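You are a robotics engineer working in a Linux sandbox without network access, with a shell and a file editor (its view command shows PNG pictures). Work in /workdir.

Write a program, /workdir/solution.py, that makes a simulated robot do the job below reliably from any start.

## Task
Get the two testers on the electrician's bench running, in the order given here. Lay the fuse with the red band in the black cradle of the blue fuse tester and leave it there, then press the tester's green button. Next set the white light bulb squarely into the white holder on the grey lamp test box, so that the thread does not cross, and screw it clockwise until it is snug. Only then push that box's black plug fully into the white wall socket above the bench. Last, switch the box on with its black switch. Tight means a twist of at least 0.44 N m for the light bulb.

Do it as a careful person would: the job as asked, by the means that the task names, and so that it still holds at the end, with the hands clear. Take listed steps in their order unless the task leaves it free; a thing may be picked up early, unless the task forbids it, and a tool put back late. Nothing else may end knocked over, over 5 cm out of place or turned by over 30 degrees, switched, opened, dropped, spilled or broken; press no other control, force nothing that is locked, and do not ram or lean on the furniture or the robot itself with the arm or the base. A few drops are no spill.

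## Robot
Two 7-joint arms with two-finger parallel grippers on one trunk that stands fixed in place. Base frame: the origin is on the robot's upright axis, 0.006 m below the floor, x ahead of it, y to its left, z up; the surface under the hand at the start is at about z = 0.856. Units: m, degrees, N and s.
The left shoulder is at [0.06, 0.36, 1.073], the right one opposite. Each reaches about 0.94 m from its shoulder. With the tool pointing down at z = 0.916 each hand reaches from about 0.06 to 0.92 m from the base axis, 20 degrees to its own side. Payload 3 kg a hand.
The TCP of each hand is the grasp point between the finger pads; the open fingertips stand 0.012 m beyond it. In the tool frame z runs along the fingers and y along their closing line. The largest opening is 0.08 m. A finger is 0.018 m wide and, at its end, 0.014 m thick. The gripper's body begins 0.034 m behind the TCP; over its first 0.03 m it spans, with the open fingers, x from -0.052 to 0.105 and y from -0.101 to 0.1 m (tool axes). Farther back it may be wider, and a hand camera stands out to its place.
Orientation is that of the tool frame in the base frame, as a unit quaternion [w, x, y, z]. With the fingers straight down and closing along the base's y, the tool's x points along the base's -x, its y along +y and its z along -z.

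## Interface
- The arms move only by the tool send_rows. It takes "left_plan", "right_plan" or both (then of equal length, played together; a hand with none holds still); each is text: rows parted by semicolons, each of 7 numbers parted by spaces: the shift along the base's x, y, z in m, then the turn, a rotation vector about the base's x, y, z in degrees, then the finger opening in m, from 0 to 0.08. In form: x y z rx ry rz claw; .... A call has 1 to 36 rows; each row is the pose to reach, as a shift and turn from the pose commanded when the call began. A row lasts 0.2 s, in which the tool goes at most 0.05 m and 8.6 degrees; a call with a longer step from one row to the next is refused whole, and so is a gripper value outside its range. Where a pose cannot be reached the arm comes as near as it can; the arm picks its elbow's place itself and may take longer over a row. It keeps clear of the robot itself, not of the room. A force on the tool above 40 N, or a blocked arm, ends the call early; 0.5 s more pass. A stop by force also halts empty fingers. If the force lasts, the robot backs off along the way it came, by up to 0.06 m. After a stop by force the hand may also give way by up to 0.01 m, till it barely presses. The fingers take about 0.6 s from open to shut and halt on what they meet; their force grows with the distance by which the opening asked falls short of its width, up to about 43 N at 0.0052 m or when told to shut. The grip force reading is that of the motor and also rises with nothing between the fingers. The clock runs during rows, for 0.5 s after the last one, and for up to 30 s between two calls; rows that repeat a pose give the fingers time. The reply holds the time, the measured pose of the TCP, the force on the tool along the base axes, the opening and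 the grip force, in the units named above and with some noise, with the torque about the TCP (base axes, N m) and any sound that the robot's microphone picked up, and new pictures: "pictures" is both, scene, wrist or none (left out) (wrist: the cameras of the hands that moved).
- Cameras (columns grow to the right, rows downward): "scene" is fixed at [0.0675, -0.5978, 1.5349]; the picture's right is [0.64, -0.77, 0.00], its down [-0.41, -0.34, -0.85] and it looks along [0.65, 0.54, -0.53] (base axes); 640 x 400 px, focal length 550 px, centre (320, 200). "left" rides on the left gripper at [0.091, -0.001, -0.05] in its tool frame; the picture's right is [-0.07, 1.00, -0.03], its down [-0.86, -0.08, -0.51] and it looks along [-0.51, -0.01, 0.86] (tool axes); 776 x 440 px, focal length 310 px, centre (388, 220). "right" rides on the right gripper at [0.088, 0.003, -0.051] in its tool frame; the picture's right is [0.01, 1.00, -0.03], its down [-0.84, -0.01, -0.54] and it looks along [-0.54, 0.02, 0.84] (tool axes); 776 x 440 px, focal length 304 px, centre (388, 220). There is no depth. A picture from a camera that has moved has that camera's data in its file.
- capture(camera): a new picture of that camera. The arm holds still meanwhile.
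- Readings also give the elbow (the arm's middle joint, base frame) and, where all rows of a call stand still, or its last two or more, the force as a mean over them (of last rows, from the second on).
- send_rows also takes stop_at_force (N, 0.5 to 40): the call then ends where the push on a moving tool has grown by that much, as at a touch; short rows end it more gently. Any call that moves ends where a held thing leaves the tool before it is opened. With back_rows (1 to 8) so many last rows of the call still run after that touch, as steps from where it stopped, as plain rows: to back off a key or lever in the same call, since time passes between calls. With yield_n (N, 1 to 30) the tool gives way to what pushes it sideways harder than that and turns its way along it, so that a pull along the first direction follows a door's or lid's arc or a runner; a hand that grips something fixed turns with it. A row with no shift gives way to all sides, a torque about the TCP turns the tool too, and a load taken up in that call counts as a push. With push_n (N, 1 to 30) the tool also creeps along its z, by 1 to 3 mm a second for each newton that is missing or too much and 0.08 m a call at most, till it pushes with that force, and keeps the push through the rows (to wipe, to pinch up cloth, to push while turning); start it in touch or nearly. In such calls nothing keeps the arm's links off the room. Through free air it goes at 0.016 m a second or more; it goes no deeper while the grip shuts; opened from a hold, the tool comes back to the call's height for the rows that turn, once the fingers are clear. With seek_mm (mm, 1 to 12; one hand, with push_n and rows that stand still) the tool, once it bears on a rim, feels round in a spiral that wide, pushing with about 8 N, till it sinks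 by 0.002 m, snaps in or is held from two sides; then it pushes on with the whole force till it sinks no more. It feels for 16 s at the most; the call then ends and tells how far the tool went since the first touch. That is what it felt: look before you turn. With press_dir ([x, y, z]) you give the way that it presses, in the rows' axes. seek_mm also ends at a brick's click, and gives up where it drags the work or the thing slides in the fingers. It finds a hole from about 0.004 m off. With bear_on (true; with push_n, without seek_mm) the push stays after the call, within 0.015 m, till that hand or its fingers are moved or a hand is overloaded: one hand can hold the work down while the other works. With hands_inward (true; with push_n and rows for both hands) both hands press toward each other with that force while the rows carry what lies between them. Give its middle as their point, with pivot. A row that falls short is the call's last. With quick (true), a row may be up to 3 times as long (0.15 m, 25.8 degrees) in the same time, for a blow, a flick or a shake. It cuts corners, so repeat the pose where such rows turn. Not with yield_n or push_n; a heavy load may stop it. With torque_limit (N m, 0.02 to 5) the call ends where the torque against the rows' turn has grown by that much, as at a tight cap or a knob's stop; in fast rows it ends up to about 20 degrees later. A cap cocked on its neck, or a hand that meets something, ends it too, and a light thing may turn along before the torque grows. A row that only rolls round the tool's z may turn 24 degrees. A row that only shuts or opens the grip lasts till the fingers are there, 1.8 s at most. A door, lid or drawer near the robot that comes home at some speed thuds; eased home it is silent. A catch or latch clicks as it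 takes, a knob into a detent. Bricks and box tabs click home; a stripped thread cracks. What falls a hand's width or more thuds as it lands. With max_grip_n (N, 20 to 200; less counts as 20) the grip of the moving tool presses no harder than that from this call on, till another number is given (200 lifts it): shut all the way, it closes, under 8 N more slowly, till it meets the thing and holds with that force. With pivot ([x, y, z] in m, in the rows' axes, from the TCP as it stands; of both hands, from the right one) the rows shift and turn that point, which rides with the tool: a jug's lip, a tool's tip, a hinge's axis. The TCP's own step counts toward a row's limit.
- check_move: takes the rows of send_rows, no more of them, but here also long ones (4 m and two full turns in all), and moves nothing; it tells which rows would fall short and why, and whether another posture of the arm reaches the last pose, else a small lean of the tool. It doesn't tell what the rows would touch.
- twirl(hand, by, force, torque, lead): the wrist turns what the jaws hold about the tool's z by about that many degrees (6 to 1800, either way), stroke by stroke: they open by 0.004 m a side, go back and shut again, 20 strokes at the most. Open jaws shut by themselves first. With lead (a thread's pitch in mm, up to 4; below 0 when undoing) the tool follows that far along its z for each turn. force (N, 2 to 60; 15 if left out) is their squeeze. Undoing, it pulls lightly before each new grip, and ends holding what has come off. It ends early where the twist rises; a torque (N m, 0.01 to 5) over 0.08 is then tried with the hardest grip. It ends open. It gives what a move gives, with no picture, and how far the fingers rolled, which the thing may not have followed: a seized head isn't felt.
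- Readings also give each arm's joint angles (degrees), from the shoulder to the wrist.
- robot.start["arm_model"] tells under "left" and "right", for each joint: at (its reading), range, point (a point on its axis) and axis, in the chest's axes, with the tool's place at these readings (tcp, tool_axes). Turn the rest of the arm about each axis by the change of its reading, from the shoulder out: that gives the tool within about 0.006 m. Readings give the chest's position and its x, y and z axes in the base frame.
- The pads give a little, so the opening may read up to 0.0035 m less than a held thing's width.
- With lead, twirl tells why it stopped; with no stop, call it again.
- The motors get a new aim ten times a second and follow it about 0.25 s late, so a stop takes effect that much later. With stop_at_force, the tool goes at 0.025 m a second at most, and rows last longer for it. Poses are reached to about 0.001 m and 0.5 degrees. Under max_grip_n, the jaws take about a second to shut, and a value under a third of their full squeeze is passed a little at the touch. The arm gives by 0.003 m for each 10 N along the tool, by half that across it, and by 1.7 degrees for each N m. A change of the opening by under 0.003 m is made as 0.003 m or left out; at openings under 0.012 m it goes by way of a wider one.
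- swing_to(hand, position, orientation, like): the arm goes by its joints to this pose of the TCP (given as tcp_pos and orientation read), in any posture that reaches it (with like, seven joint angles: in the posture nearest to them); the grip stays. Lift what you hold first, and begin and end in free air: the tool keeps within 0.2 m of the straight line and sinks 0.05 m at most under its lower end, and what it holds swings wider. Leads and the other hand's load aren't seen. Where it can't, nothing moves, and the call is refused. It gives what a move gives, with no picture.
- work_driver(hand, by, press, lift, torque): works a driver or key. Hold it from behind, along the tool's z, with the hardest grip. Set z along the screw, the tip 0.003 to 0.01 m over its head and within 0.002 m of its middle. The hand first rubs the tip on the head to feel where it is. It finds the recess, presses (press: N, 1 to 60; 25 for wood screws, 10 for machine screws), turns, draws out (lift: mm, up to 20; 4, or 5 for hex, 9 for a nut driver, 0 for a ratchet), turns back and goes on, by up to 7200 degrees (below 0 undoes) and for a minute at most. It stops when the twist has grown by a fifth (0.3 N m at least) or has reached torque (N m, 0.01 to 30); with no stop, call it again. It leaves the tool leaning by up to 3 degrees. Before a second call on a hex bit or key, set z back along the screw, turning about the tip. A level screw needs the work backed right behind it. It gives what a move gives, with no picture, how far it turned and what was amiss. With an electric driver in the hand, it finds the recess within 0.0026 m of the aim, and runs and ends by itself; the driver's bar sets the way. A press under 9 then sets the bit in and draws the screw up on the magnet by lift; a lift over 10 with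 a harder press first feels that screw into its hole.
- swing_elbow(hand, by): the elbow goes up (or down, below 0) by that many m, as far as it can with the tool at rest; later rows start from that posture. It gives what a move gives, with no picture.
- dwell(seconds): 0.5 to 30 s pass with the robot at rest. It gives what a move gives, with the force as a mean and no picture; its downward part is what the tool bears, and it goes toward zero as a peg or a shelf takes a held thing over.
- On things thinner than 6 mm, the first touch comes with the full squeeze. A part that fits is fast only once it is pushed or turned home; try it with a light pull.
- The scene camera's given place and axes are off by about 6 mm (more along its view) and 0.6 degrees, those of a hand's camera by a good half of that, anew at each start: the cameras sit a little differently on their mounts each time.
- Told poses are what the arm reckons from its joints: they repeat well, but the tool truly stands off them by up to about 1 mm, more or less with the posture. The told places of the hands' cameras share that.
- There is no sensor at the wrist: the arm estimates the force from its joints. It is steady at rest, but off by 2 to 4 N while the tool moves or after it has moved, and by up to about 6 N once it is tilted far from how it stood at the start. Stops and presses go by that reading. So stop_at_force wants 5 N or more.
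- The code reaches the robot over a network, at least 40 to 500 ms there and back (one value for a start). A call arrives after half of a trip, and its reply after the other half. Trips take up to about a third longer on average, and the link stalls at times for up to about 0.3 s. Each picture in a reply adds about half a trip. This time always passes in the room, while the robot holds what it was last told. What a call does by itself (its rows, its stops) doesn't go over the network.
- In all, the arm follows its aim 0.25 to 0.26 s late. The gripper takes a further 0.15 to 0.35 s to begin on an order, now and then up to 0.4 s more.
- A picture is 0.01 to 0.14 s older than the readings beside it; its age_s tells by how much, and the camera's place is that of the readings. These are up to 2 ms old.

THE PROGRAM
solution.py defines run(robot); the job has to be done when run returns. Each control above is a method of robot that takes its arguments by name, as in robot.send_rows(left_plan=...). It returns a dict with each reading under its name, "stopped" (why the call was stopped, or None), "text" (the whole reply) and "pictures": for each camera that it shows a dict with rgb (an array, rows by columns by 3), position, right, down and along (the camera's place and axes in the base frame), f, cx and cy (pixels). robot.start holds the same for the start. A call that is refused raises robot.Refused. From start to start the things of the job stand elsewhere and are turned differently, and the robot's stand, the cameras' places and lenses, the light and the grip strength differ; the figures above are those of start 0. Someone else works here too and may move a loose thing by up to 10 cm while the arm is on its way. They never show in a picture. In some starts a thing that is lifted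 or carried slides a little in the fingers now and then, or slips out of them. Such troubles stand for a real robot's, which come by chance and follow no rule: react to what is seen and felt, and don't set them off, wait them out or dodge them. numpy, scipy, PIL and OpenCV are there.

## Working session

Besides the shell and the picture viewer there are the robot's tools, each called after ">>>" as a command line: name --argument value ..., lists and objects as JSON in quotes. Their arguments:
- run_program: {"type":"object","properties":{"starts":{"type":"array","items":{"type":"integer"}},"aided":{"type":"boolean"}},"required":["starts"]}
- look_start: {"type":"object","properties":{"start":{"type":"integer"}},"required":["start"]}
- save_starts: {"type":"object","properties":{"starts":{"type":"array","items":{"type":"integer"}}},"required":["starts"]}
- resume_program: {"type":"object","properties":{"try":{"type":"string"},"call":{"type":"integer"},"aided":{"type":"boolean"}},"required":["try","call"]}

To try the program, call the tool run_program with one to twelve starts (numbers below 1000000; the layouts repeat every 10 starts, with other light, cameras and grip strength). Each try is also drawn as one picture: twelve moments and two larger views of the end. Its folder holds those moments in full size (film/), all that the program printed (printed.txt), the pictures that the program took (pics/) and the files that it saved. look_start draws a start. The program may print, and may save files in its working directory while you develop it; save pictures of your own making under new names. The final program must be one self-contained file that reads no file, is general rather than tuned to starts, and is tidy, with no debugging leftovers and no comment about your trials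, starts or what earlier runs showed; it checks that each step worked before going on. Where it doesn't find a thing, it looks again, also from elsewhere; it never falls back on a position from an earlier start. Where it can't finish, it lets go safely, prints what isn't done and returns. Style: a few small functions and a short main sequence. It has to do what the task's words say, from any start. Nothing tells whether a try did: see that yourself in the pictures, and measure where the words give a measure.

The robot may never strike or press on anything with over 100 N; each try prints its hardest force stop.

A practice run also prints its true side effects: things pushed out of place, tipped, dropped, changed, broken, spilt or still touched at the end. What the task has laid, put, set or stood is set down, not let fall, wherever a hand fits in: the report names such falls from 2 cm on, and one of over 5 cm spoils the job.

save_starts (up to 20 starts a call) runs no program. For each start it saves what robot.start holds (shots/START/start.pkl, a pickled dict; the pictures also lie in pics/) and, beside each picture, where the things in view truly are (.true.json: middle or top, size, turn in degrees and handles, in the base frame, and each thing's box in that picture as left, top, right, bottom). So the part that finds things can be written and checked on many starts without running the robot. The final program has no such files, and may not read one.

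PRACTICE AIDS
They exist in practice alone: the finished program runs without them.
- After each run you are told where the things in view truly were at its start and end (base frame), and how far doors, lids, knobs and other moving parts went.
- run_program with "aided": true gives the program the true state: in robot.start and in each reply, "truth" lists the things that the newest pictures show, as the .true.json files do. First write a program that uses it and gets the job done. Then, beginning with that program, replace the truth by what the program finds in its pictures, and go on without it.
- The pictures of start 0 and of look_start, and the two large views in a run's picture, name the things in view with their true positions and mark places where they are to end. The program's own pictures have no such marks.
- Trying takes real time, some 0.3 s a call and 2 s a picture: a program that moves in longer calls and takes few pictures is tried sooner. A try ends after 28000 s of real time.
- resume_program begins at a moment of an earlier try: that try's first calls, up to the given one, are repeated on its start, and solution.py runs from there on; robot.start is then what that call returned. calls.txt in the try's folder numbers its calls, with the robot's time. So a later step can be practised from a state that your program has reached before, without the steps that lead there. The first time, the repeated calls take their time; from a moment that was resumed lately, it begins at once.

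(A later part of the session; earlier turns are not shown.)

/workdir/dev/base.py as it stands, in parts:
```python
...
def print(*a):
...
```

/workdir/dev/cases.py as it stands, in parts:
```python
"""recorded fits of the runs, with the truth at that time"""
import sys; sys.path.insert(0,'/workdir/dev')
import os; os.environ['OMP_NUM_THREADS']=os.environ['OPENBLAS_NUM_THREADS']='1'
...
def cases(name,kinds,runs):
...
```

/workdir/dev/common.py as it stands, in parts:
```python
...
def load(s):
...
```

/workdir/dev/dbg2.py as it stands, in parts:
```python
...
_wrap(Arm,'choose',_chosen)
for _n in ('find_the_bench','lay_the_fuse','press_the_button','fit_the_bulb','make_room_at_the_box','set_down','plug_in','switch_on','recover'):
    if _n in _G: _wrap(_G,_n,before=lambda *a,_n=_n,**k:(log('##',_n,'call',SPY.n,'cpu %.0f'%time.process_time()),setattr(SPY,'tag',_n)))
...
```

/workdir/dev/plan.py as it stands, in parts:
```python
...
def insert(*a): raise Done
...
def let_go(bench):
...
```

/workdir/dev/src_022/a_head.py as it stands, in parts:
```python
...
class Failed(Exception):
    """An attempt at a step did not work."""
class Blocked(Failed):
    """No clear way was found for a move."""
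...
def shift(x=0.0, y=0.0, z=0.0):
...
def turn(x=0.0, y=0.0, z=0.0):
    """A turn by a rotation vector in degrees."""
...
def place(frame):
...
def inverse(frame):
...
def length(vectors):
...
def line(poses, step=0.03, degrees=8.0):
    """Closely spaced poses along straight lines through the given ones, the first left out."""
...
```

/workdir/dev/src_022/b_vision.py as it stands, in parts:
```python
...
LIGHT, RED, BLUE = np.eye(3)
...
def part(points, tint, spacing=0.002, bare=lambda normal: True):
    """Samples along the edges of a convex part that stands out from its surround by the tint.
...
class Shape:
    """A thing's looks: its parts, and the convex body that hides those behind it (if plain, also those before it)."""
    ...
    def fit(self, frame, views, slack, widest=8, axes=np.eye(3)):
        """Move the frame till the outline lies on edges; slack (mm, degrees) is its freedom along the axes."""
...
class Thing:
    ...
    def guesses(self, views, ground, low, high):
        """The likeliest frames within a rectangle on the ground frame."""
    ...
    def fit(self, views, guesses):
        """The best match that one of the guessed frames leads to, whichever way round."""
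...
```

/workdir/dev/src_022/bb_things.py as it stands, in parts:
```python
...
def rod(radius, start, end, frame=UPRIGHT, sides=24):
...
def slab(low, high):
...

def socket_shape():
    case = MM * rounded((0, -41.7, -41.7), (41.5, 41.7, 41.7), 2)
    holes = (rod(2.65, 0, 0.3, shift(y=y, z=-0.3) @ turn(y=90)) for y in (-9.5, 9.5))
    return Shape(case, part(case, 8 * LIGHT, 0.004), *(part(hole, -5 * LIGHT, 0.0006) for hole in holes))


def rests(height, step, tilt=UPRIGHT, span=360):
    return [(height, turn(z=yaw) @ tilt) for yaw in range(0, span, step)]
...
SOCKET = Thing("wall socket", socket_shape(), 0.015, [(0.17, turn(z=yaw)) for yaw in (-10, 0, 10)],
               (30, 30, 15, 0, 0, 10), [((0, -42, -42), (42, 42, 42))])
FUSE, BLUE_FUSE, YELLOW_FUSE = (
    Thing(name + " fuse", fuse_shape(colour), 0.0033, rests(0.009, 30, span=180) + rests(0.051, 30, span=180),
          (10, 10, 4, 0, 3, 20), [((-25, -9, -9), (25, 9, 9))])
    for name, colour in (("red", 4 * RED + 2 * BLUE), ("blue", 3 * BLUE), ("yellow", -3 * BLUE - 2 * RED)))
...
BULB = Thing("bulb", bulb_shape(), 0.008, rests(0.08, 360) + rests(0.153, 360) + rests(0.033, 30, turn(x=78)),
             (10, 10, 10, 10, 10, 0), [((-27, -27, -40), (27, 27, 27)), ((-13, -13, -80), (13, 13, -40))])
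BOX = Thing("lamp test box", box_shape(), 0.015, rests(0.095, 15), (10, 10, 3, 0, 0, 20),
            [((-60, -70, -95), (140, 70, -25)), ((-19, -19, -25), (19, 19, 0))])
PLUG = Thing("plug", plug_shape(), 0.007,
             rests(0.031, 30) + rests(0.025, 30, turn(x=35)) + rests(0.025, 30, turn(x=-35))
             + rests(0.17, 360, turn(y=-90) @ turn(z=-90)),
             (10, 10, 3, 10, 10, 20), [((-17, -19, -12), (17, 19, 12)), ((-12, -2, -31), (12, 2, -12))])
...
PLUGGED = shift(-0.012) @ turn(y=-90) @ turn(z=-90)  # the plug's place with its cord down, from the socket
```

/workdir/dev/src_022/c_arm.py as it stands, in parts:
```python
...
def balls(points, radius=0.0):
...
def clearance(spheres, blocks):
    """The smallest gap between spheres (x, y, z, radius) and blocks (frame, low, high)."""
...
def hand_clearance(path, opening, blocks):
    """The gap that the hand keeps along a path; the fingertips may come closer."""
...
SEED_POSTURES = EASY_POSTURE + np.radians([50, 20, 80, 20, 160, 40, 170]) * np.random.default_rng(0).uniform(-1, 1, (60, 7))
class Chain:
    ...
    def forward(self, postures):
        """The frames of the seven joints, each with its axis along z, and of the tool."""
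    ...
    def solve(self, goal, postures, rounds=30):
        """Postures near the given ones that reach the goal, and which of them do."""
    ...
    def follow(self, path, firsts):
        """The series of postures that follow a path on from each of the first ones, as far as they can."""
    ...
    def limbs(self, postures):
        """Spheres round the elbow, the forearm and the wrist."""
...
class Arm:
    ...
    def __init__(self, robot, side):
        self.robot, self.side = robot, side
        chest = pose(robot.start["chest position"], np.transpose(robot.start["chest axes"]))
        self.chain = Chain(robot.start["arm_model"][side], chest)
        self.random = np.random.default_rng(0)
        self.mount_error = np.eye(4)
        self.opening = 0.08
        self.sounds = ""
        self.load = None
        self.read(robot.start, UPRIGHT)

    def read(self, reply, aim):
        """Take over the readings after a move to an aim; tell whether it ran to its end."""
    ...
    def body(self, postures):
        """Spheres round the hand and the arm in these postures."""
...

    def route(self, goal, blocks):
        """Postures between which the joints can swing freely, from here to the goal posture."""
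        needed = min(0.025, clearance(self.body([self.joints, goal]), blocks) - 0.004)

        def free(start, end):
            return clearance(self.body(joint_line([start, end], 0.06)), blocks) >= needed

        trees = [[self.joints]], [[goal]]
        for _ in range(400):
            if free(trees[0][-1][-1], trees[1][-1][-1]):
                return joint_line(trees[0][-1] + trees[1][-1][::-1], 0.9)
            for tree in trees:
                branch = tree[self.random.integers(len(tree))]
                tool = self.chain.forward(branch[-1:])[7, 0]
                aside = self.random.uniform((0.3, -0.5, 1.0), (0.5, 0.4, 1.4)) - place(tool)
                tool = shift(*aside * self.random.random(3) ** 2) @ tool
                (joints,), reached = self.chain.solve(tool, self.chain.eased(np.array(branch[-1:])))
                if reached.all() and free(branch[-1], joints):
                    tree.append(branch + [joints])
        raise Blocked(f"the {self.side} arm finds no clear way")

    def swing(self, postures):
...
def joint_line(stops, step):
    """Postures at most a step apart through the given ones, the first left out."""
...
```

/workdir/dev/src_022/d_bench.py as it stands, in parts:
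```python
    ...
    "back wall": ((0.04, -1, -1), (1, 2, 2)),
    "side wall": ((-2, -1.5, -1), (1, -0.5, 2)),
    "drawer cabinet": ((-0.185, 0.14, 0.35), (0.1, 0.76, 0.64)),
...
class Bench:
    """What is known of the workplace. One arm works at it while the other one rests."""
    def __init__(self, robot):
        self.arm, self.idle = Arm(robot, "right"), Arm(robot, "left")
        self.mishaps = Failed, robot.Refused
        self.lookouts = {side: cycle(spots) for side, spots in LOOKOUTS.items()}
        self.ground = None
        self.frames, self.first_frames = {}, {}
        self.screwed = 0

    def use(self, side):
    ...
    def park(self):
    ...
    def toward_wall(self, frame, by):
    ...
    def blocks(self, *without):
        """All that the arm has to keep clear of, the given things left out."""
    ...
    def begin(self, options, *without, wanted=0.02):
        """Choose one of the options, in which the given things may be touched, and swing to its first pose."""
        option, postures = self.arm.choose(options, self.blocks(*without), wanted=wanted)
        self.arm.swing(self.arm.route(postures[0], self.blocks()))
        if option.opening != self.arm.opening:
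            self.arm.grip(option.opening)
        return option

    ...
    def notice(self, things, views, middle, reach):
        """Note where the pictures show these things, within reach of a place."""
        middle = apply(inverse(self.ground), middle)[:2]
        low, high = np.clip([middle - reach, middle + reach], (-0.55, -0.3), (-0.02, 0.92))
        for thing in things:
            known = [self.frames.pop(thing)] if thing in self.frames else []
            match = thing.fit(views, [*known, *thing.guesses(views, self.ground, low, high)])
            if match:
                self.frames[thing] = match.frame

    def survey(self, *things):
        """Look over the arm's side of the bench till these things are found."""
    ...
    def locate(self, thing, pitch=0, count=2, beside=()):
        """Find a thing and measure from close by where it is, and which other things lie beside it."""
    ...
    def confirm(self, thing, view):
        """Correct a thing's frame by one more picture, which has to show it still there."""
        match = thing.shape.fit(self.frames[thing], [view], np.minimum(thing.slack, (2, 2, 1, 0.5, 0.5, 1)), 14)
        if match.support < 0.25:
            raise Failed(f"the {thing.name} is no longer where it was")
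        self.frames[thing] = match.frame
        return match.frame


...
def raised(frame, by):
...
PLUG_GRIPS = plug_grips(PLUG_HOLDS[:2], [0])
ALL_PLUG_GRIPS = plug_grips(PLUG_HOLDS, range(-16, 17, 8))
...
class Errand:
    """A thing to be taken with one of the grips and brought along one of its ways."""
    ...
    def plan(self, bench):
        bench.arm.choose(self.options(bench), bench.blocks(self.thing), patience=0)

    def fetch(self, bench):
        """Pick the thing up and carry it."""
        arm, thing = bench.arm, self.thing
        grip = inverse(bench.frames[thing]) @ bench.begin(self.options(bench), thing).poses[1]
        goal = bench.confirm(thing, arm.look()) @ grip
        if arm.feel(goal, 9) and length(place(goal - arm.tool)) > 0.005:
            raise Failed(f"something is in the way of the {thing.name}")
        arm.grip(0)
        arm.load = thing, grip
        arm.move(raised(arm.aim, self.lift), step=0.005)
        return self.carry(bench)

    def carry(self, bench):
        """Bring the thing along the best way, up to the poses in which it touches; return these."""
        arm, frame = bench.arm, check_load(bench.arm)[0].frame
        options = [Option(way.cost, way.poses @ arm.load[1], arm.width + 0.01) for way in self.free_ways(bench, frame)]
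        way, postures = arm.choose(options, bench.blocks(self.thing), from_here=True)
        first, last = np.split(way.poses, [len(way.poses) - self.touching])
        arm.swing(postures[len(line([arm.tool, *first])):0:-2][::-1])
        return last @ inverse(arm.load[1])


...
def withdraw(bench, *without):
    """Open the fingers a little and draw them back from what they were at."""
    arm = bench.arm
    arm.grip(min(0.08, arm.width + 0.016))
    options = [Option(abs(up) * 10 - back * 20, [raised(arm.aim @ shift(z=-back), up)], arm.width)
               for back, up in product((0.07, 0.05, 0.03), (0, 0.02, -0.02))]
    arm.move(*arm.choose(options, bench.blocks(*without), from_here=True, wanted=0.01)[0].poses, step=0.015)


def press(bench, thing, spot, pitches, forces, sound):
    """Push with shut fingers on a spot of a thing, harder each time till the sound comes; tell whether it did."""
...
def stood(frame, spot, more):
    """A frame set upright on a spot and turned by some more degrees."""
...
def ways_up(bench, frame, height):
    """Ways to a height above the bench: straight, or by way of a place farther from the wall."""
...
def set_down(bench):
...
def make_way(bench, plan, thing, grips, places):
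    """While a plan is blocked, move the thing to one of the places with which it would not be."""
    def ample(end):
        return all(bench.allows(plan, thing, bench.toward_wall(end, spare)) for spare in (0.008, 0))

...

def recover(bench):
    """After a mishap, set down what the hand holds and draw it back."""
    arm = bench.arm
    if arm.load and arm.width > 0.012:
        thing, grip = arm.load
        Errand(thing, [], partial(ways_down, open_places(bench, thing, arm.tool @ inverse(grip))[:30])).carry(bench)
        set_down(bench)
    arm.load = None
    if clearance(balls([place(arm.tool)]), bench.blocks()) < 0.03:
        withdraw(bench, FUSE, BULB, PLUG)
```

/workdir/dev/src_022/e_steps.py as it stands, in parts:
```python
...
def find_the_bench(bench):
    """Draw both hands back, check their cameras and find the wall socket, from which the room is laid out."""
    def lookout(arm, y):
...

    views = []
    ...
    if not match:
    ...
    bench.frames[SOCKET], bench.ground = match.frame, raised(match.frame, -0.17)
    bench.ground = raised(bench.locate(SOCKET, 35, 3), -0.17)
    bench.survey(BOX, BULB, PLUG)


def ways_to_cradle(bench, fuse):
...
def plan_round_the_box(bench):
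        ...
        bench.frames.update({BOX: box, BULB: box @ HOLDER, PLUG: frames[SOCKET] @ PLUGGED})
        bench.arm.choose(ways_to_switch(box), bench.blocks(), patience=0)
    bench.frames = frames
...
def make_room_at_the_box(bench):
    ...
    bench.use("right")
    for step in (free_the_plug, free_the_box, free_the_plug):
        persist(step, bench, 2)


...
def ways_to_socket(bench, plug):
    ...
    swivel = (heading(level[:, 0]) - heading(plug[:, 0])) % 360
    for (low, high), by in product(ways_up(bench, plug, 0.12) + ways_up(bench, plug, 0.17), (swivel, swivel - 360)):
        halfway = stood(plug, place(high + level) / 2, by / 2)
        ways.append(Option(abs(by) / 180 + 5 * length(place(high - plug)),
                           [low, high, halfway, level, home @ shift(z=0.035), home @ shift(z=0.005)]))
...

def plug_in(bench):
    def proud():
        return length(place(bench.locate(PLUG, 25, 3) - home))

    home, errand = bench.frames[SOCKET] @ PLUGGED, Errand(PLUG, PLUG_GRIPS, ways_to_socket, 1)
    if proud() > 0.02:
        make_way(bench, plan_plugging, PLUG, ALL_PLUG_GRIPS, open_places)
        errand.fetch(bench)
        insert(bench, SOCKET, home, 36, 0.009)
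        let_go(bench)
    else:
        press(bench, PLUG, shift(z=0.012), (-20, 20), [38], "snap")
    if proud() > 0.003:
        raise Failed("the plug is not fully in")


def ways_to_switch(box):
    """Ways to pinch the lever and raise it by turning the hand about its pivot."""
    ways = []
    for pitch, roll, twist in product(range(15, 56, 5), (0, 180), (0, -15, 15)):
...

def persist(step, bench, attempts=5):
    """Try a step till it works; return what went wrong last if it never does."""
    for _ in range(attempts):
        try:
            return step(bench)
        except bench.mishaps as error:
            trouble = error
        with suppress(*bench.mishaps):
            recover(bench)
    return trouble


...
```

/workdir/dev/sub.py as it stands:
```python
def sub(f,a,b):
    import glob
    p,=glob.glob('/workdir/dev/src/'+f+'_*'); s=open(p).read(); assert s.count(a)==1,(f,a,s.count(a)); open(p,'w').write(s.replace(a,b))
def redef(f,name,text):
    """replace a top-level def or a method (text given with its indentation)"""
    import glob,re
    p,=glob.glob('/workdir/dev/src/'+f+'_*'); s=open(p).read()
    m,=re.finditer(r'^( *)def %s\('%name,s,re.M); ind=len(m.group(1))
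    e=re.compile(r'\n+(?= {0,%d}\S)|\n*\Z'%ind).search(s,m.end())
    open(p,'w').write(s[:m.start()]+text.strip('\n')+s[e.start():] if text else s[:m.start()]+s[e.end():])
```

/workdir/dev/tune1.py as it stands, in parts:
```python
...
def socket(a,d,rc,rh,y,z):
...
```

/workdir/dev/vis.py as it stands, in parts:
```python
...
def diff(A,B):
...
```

View /tmp/m.png

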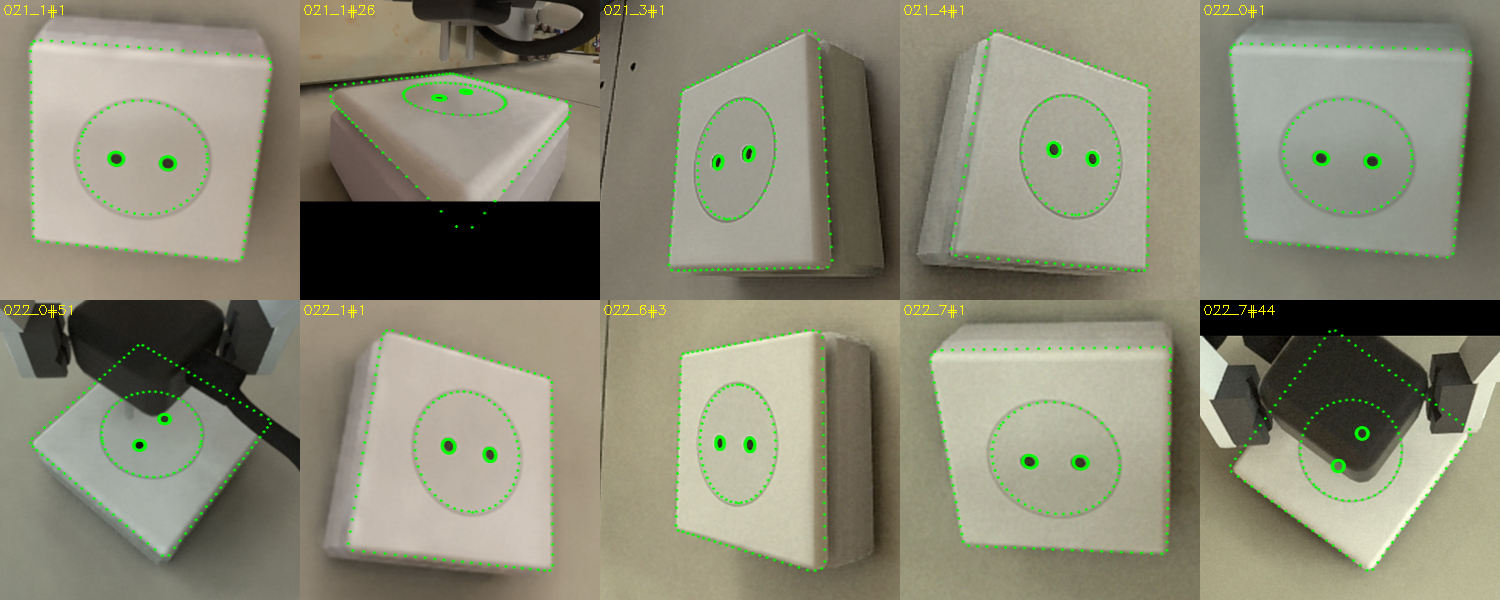

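```bash
cd /workdir && cat > /tmp/e.py <<'E'
import sys; sys.path.insert(0,'/workdir/dev')
from sub import *
redef('bb','socket_shape','''
def socket_shape():
    plate = slab((0, -41.5, -41.5), (6.9, 41.5, 41.5))
    holes = (rod(2.75, 0, 0.3, shift(y=y, z=-0.4) @ turn(y=90)) for y in (-9.5, 9.5))
    return Shape(plate, part(plate, 8 * LIGHT, 0.004), part(rod(24.1, 0, 0.3, turn(y=90)), 8 * LIGHT, 0.006),
                 *(part(hole, -5 * LIGHT, 0.0006) for hole in holes))
''')
sub('d','(1, -0.5, 2)','(1, -0.39, 2)')
sub('d','''        """Correct a thing's frame by one more picture, which has to show it still there."""''','''        """A thing's frame as corrected by one more picture, which has to show it still there."""''')
sub('d','''        self.frames[thing] = match.frame
        return match.frame
''','''        return match.frame
''')
redef('c','choose','''
    def choose(self, options, blocks, from_here=False, margin=0.003, wanted=0.02, patience=25):
        """The best option that is in reach and keeps the margin from the blocks, with the postures along it."""
        def crowding(gap):
            return 3 * max(0, 1 - gap / wanted) ** 2 if gap > margin else np.inf

        def penalty(option, path):
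            return option.cost + crowding(hand_clearance(path, option.opening, blocks))

        def strain(postures):
            return self.chain.strain(postures) + 0.04 * np.abs(postures[0] - self.joints).sum()

        @cache
        def reach(*goal):
            postures, reached = self.chain.solve(np.reshape(goal, (4, 4)), SEED_POSTURES)
            return [joints for joints in postures[reached] if clearance(self.chain.limbs([joints]), blocks) > margin]

        best, best_cost, tried = None, np.inf, 0
        for least, option in sorted(((penalty(o, o.poses), o) for o in options), key=lambda entry: entry[0]):
            if least + 0.4 >= best_cost or best and tried >= patience:
                break
            if not from_here and not all(reach(*option.poses[end].flat) for end in (0, -1)):
                continue
            start, firsts = (self.tool, [self.joints]) if from_here else (option.poses[0], reach(*option.poses[0].flat))
            path = line([start, *option.poses])
            cost = penalty(option, path)
            tried += cost < best_cost < np.inf
            for postures in sorted(self.chain.follow(path, firsts) if cost < best_cost else [], key=strain):
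                if cost + strain(postures) < best_cost:
                    total = cost + strain(postures) + crowding(clearance(self.chain.limbs(postures), blocks) / 2)
                    if total < best_cost:
                        best, best_cost = (option, postures), total
        if best is None:
            raise Blocked(f"the {self.side} hand finds no clear way")
        return best
''')
sub('c','''    def route(self, goal, blocks):
        """Postures between which the joints can swing freely, from here to the goal posture."""
        needed = min(0.025, clearance(self.body([self.joints, goal]), blocks) - 0.004)

        def free(start, end):
            return clearance(self.body(joint_line([start, end], 0.06)), blocks) >= needed
''','''    def route(self, goal, blocks, height):
        """Postures along which the arm swings freely to the goal posture, below the height only near the ends."""
        needed = min(0.025, clearance(self.body([self.joints, goal]), blocks) - 0.004)
        ends = place(self.chain.forward([self.joints, goal])[7])[:, None]

        def free(start, end):
            postures = joint_line([start, end], 0.06)
            tips = place(self.chain.forward(postures)[7])
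            funnels = ends[..., 2] - 0.025 + 0.6 * length((tips - ends)[..., :2])
            return all(tips[:, 2] > funnels.min(0, initial=height)) and clearance(self.body(postures), blocks) >= needed
''')
sub('d','self.arm.route(postures[0], self.blocks()))','self.arm.route(postures[0], self.blocks(), self.ground[2, 3] + 0.2))')
sub('c','''        self.load = None
''','''        self.load, self.way_back = None, []
''')
sub('d','''        self.screwed = 0
''','''        self.margin = 0.003
        self.screwed = 0
''')
redef('d','allows','''
    def allows(self, plan, thing, frame, margin=0.003):
        """Whether a plan could be made with this margin if the thing had this frame."""
        imagined = copy(self)
        imagined.frames, imagined.margin = {**self.frames, thing: frame}, margin
        try:
            plan(imagined)
        except Blocked:
            return False
        return True
''')
sub('d','bench.blocks(self.thing), patience=0)','bench.blocks(self.thing), margin=bench.margin, patience=0)')
sub('e','bench.blocks(), patience=0)','bench.blocks(), margin=bench.margin, patience=0)')
sub('d','bench.toward_wall(end, spare)) for spare in (0.008, 0))','bench.toward_wall(end, spare), 0.008) for spare in (0.005, 0))')
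sub('d','''bench.blocks(self.thing), from_here=True)
        first, last = np.split(way.poses, [len(way.poses) - self.touching])
        arm.swing(postures[len(line([arm.tool, *first])):0:-2][::-1])
''','''bench.blocks(self.thing), from_here=True, margin=0)
        first, last = np.split(way.poses, [len(way.poses) - self.touching])
        for joints in postures[len(line([arm.tool, *first])):0:-2][::-1]:
            arm.way_back.append(arm.joints)
            arm.swing([joints])
''')
sub('d','        arm.load = thing, grip\n','        arm.load, arm.way_back = (thing, grip), []\n')
sub('d','from_here=True, wanted=0.01)[0].poses','from_here=True, margin=-0.003, wanted=0.01)[0].poses')
redef('d','recover','''
def recover(bench):
    """After a mishap, put back what the hand holds and draw it back."""
    arm = bench.arm
    if arm.load and arm.width > 0.012:
        thing = arm.load[0]
        while arm.way_back:
            arm.swing([arm.way_back.pop()])
        with suppress(Blocked):
            Errand(thing, [], partial(ways_down, [bench.frames[thing]])).carry(bench)
        set_down(bench)
    arm.load = None
    if bench.frames and clearance(balls([place(arm.tool)]), bench.blocks()) < 0.03:
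        withdraw(bench, FUSE, BULB, PLUG)
''')
redef('e','persist','''
def persist(step, bench, attempts=5):
    """Try a step till it works; return what went wrong last if it never does."""
    for _ in range(attempts):
        try:
            recover(bench)
            return step(bench)
        except bench.mishaps as error:
            trouble = error
    return trouble
''')
sub('e','''    with suppress(*bench.mishaps):
        bench.park()
''','''    persist(Bench.park, bench)
''')
sub('e','''    bench.ground = raised(bench.locate(SOCKET, 35, 3), -0.17)
    bench.survey(BOX, BULB, PLUG)
''','''    bench.survey(BOX, BULB, PLUG)
    bench.ground = raised(bench.locate(SOCKET, 35, 3), -0.17)
''')
sub('e','''    for (low, high), by in product(ways_up(bench, plug, 0.12) + ways_up(bench, plug, 0.17), (swivel, swivel - 360)):
        halfway = stood(plug, place(high + level) / 2, by / 2)
''','''    lifts = ways_up(bench, plug, 0.1) + ways_up(bench, plug, 0.17)
    for (low, high), by, tilt in product(lifts, (swivel, swivel - 360), (0, 30)):
        halfway = stood(plug, place(high + level) / 2, by / 2) @ turn(x=tilt)
''')
redef('e','plug_in','''
def plug_in(bench):
    def proud():
        """By how much the plug stands out of the socket."""
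        plug = inverse(bench.frames[SOCKET] @ PLUGGED) @ bench.locate(PLUG, 25, 3)
        return plug[2, 3] if length(place(plug)) < 0.02 else np.inf

    if proud() == np.inf:
        make_way(bench, plan_plugging, PLUG, ALL_PLUG_GRIPS, open_places)
        Errand(PLUG, PLUG_GRIPS, ways_to_socket, 1).fetch(bench)
        bench.arm.sounds = ""
        insert(bench, SOCKET, bench.frames[SOCKET] @ PLUGGED, 36, 0.009)
        let_go(bench)
    if "snap" not in bench.arm.sounds or proud() > 0.003:
        if proud() < np.inf:
            press(bench, PLUG, shift(z=0.012), (-20, 20), [38], "snap")
        if proud() > 0.003:
            raise Failed("the plug is not fully in")
''')
sub('e','''    for step in (free_the_plug, free_the_box, free_the_plug):
        persist(step, bench, 2)
''','''    hemmed_in = persist(free_the_plug, bench, 2)
    persist(free_the_box, bench, 2)
    if hemmed_in:
        persist(free_the_plug, bench, 2)
''')
E
python3 /tmp/e.py && python3 - <<'E'
s=open('/workdir/dev/dbg2.py').read()
s=s.replace(",'switch_on','recover'):",",'switch_on'):")
open('/workdir/dev/dbg2.py','w').write(s)
E
dev/mk; cat > /tmp/t.py <<'E'
import sys,time; sys.path.insert(0,'/workdir/dev')
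from cases import *
for c in cases('wall socket',('fit',),['017','02']):
    far=max(length(place(v.camera)-c.t['centre']) for v in c.views)>.35
    m=SOCKET.fit(c.views, SOCKET.guesses(c.views, shift(z=0.856), (0.6, -1), (1.2, 0.2)) if far else [c.frame])
    print(c.id,'far' if far else 'near',diff(c.ground@shift(z=.17),m.frame)[[0,1,2,5]].round(1),'%.2f %.0f'%(m.support,m.evidence),end=' | ')
E
python3 /tmp/t.py; echo; dev/pp all 19 8 18 0 1 2 3 4 5 6 7 9 13 14 23 | cut -c1-420
```

```text
017_5#0 far [ 2.8  1.1 -0.7 -1.1] 0.79 158 | 017_5#20 near [-0.  -0.2  0.7 -1.2] 0.71 132 | 020_0#0 far [ 0.8  2.2 -2.2  0.1] 0.80 150 | 020_2#0 far [ 0.7 -0.1 -0.6  1.4] 0.77 151 | 020_2#33 near [-0.1 -0.3  0.2 -1. ] 0.71 130 | 020_9#0 far [-0.9 -1.4 -0.7  1.8] 0.77 98 | 021_1#0 far [ 0.1  1.5 -4.5 -0.2] 0.78 156 | 021_1#1 near [ 0.1  0.  -1.2  0.9] 0.72 195 | 021_3#0 far [11.8 -3.4 -7.3 -0.9] 0.75 79 | 021_3#1 near [-0.9  0.1  0.1 -1. ] 0.64 154 | 021_4#0 far [-1.1  2.9  0.5 -1.2] 0.75 142 | 021_4#1 near [0.3 0.1 0.  0.4] 0.65 162 | 022_0#0 far [-0.5  1.8 -2.4 -0.9] 0.80 150 | 022_0#1 near [1.2 1.3 0.5 0.7] 0.53 99 | 022_1#0 far [ 1.2  2.  -5.  -0.1] 0.78 154 | 022_1#1 near [ 0.2 -0.1 -1.1  1.2] 0.71 191 | 022_6#0 far [-1.  -2.  -2.2 -1.2] 0.76 149 | 022_6#1 far [ 0.6 -2.  -3.4 -0.4] 0.78 154 | 022_6#2 far [-1.3 -1.4 -2.4 -1.3] 0.80 162 | 022_6#3 near [-0.5 -0.  -1.1 -1.3] 0.71 190 | 022_7#0 far [ 0.7 -1.6 -4.8 -0.6] 0.80 161 | 022_7#1 near [-0.2 -0.2 -1.  -0.1] 0.70 185 | 022_8#0 far [ 2.2  3.3 -2.9  0.7] 0.77 152 | 022_8#1 far [-0.1  1.8 -1.8  1. ] 0.75 146 | 022_8#2 far [ 1.3  1.8 -2.   1.4] 0.75 144 | 022_8#3 near [-0.3  0.2 -0.1  1.6] 0.65 159 | 022_8#4 far [-0.   1.6 -1.8  1.1] 0.74 142 | 022_8#5 far [ 2.   0.6 -2.7  0.8] 0.77 150 | 
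ok  19 all [c1.8 0/30/-0.5>-60/30/-0.5 gap12 o80 n8 1s] [c4.2 21/30/-0.5>30/71/+0.6 gap24 o68 n9 1s] [c0.1 10/35/+0.6>-170/1/-0.0 gap10 o30 n6 0s] calls 113 6s
ok  18 all [c0.1 128/0/-0.0>114/0/-0.0 gap40 o60 n7 1s] put lamp test box [-0.17  0.05] -4 [c3.5 -7/34/-0.5>-7/34/-0.5 gap4 o54 n7 0s] put plug [-0.12 -0.2 ] 115 [c2.5 0/30/-0.5>-35/30/-0.5 gap16 o80 n8 9s] [c2.8 23/50/+0.8>-2/40/-0.6 gap3 o54 n9 2s] [c0.2 84/50/+0.8>84/14/+0.2 gap13 o30 n6 0s] calls 225 51s
ok  0 all [c1.8 0/30/-0.5>-60/30/-0.5 gap23 o80 n8 1s] [c1.9 62/20/-0.3>7/70/+0.9 gap27 o54 n9 3s] [c0.2 97/50/+0.8>97/14/+0.2 gap13 o30 n6 0s] calls 131 11s
ok  1 all [c1.5 29/40/+0.6>29/40/+0.6 gap14 o54 n7 1s] put plug [-0.17 -0.02] -59 [c3.3 60/50/-0.8>-5/50/-0.8 gap4 o80 n8 2s] [c1.4 -151/20/-0.3>-2/70/+0.9 gap27 o54 n9 2s] [c0.1 -17/45/+0.7>-17/9/+0.2 gap17 o30 n6 0s] calls 199 37s
ok  2 all [c0.5 -51/0/-0.0>-51/0/-0.0 gap55 o54 n7 11s] put plug [-0.14 -0.17] -135 [c2.3 30/40/-0.6>-60/40/-0.6 gap13 o80 n8 6s] [c3.7 79/30/-0.5>18/71/+0.6 gap15 o68 n9 2s] [c0.1 -88/45/+0.7>-88/9/+0.2 gap17 o30 n6 0s] calls 188 49s
BAD 3 all box(-0.16,0.19,-1) plug(-0.03,0.07,116) bulb(-0.27,0.38,3) [c2.9 39/31/+0.5>39/31/+0.5 gap4 o54 n7 1s] put plug [-0.17 -0.05] 116 [c1.1 56/40/-0.6>42/40/-0.6 gap60 o60 n7 1s] put lamp test box [-0.16  0.21] -15 [c2.5 90/60/-0.9>30/60/-0.9 gap11 o80 n8 3s] [c1.8 23/0/+0.0>-3/90/+1.0 gap27 o54 n9 3s] [c0.2 72/50/+0.8>72/14/+0.2 gap3 o30 n6 0s] FAILED: the right arm finds no clear way calls 189 53s
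ok  4 all [c4.0 1/21/-0.3>1/21/-0.3 gap16 o68 n7 2s] put plug [-0.17 -0.02] 14 [c3.9 90/60/-0.9>-5/60/-0.9 gap12 o80 n8 1s] [c1.8 -71/20/+0.3>5/70/-0.9 gap15 o54 n9 4s] [c0.2 -46/50/+0.8>-46/14/+0.2 gap12 o30 n6 0s] calls 184 61s
ok  5 all [c1.8 0/30/-0.5>-60/30/-0.5 gap22 o80 n8 1s] [c2.0 -42/20/+0.3>-4/70/-0.9 gap7 o54 n9 2s] [c0.1 42/45/+0.7>42/9/+0.2 gap17 o30 n6 0s] calls 150 9s
ok  8 all [c0.1 8/0/-0.0>-6/0/-0.0 gap50 o60 n7 1s] put lamp test box [-0.17  0.04] -4 [c6.5 -39/41/-0.6>51/41/-0.6 gap13 o68 n7 1s] put plug [-0.09 -0.14] -155 [c2.0 0/40/-0.6>-60/40/-0.6 gap16 o80 n8 8s] [c4.0 63/40/-0.6>31/66/+0.5 gap6 o68 n9 1s] [c1.6 65/47/+0.7>28/17/+0.1 gap13 o30 n6 0s] calls 246 308s
ok  6 all [c0.6 30/20/-0.3>9/20/-0.3 gap24 o60 n7 0s] put lamp test box [-0.17  0.13] -19 [c2.0 0/40/-0.6>-60/40/-0.6 gap16 o80 n8 3s] [c3.2 50/30/-0.5>50/30/-0.5 gap15 o68 n7 2s] put plug [-0.14 -0.08] -88 [c3.2 130/20/+0.3>14/77/-0.6 gap27 o68 n9 2s] [c0.2 69/50/+0.8>69/14/+0.2 gap10 o30 n6 0s] calls 166 37s
ok  9 all [c1.8 0/30/-0.5>-60/30/-0.5 gap12 o80 n8 1s] [c4.3 21/40/+0.6>39/66/-0.5 gap19 o68 n9 1s] [c0.1 10/35/+0.6>-170/1/-0.0 gap10 o30 n6 0s] calls 127 6s
ok  7 all [c5.2 3/31/-0.5>3/31/-0.5 gap12 o58 n7 1s] put plug [-0.17 -0.02] -18 [c3.2 90/60/-0.9>-30/60/-0.9 gap12 o80 n8 1s] [c1.6 -103/20/+0.3>5/70/-0.9 gap16 o54 n9 3s] [c0.1 -27/45/+0.7>-27/9/+0.2 gap17 o30 n6 0s] calls 195 56s
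ok  13 all [c2.9 39/31/+0.5>39/31/+0.5 gap4 o54 n7 0s] put plug [-0.17 -0.05] 116 [c1.1 26/40/-0.6>12/40/-0.6 gap60 o60 n7 1s] put lamp test box [-0.16  0.21] -15 [c2.5 90/60/-0.9>30/60/-0.9 gap11 o80 n8 3s] [c2.3 23/30/+0.5>-3/60/-0.9 gap24 o54 n9 3s] [c0.2 72/50/+0.8>72/14/+0.2 gap3 o30 n6 0s] calls 239 49s
ok  23 all [c2.9 39/31/+0.5>39/31/+0.5 gap4 o54 n7 0s] put plug [-0.17 -0.05] 116 [c1.1 26/40/-0.6>12/40/-0.6 gap60 o60 n7 0s] put lamp test box [-0.16  0.21] -15 [c1.9 60/50/-0.8>-40/50/-0.8 gap8 o80 n8 2s] [c2.0 23/20/-0.3>-3/70/+0.9 gap19 o54 n9 2s] [c0.2 72/50/+0.8>72/14/+0.2 gap3 o30 n6 0s] calls 225 46s
ok  14 all [c4.0 1/21/-0.3>1/21/-0.3 gap16 o68 n7 2s] put plug [-0.17 -0.02] 14 [c3.2 90/60/-0.9>-30/60/-0.9 gap12 o80 n8 1s] [c1.8 -71/20/+0.3>5/70/-0.9 gap15 o54 n9 4s] [c0.2 -46/50/+0.8>-46/14/+0.2 gap12 o30 n6 0s] calls 195 61s
```

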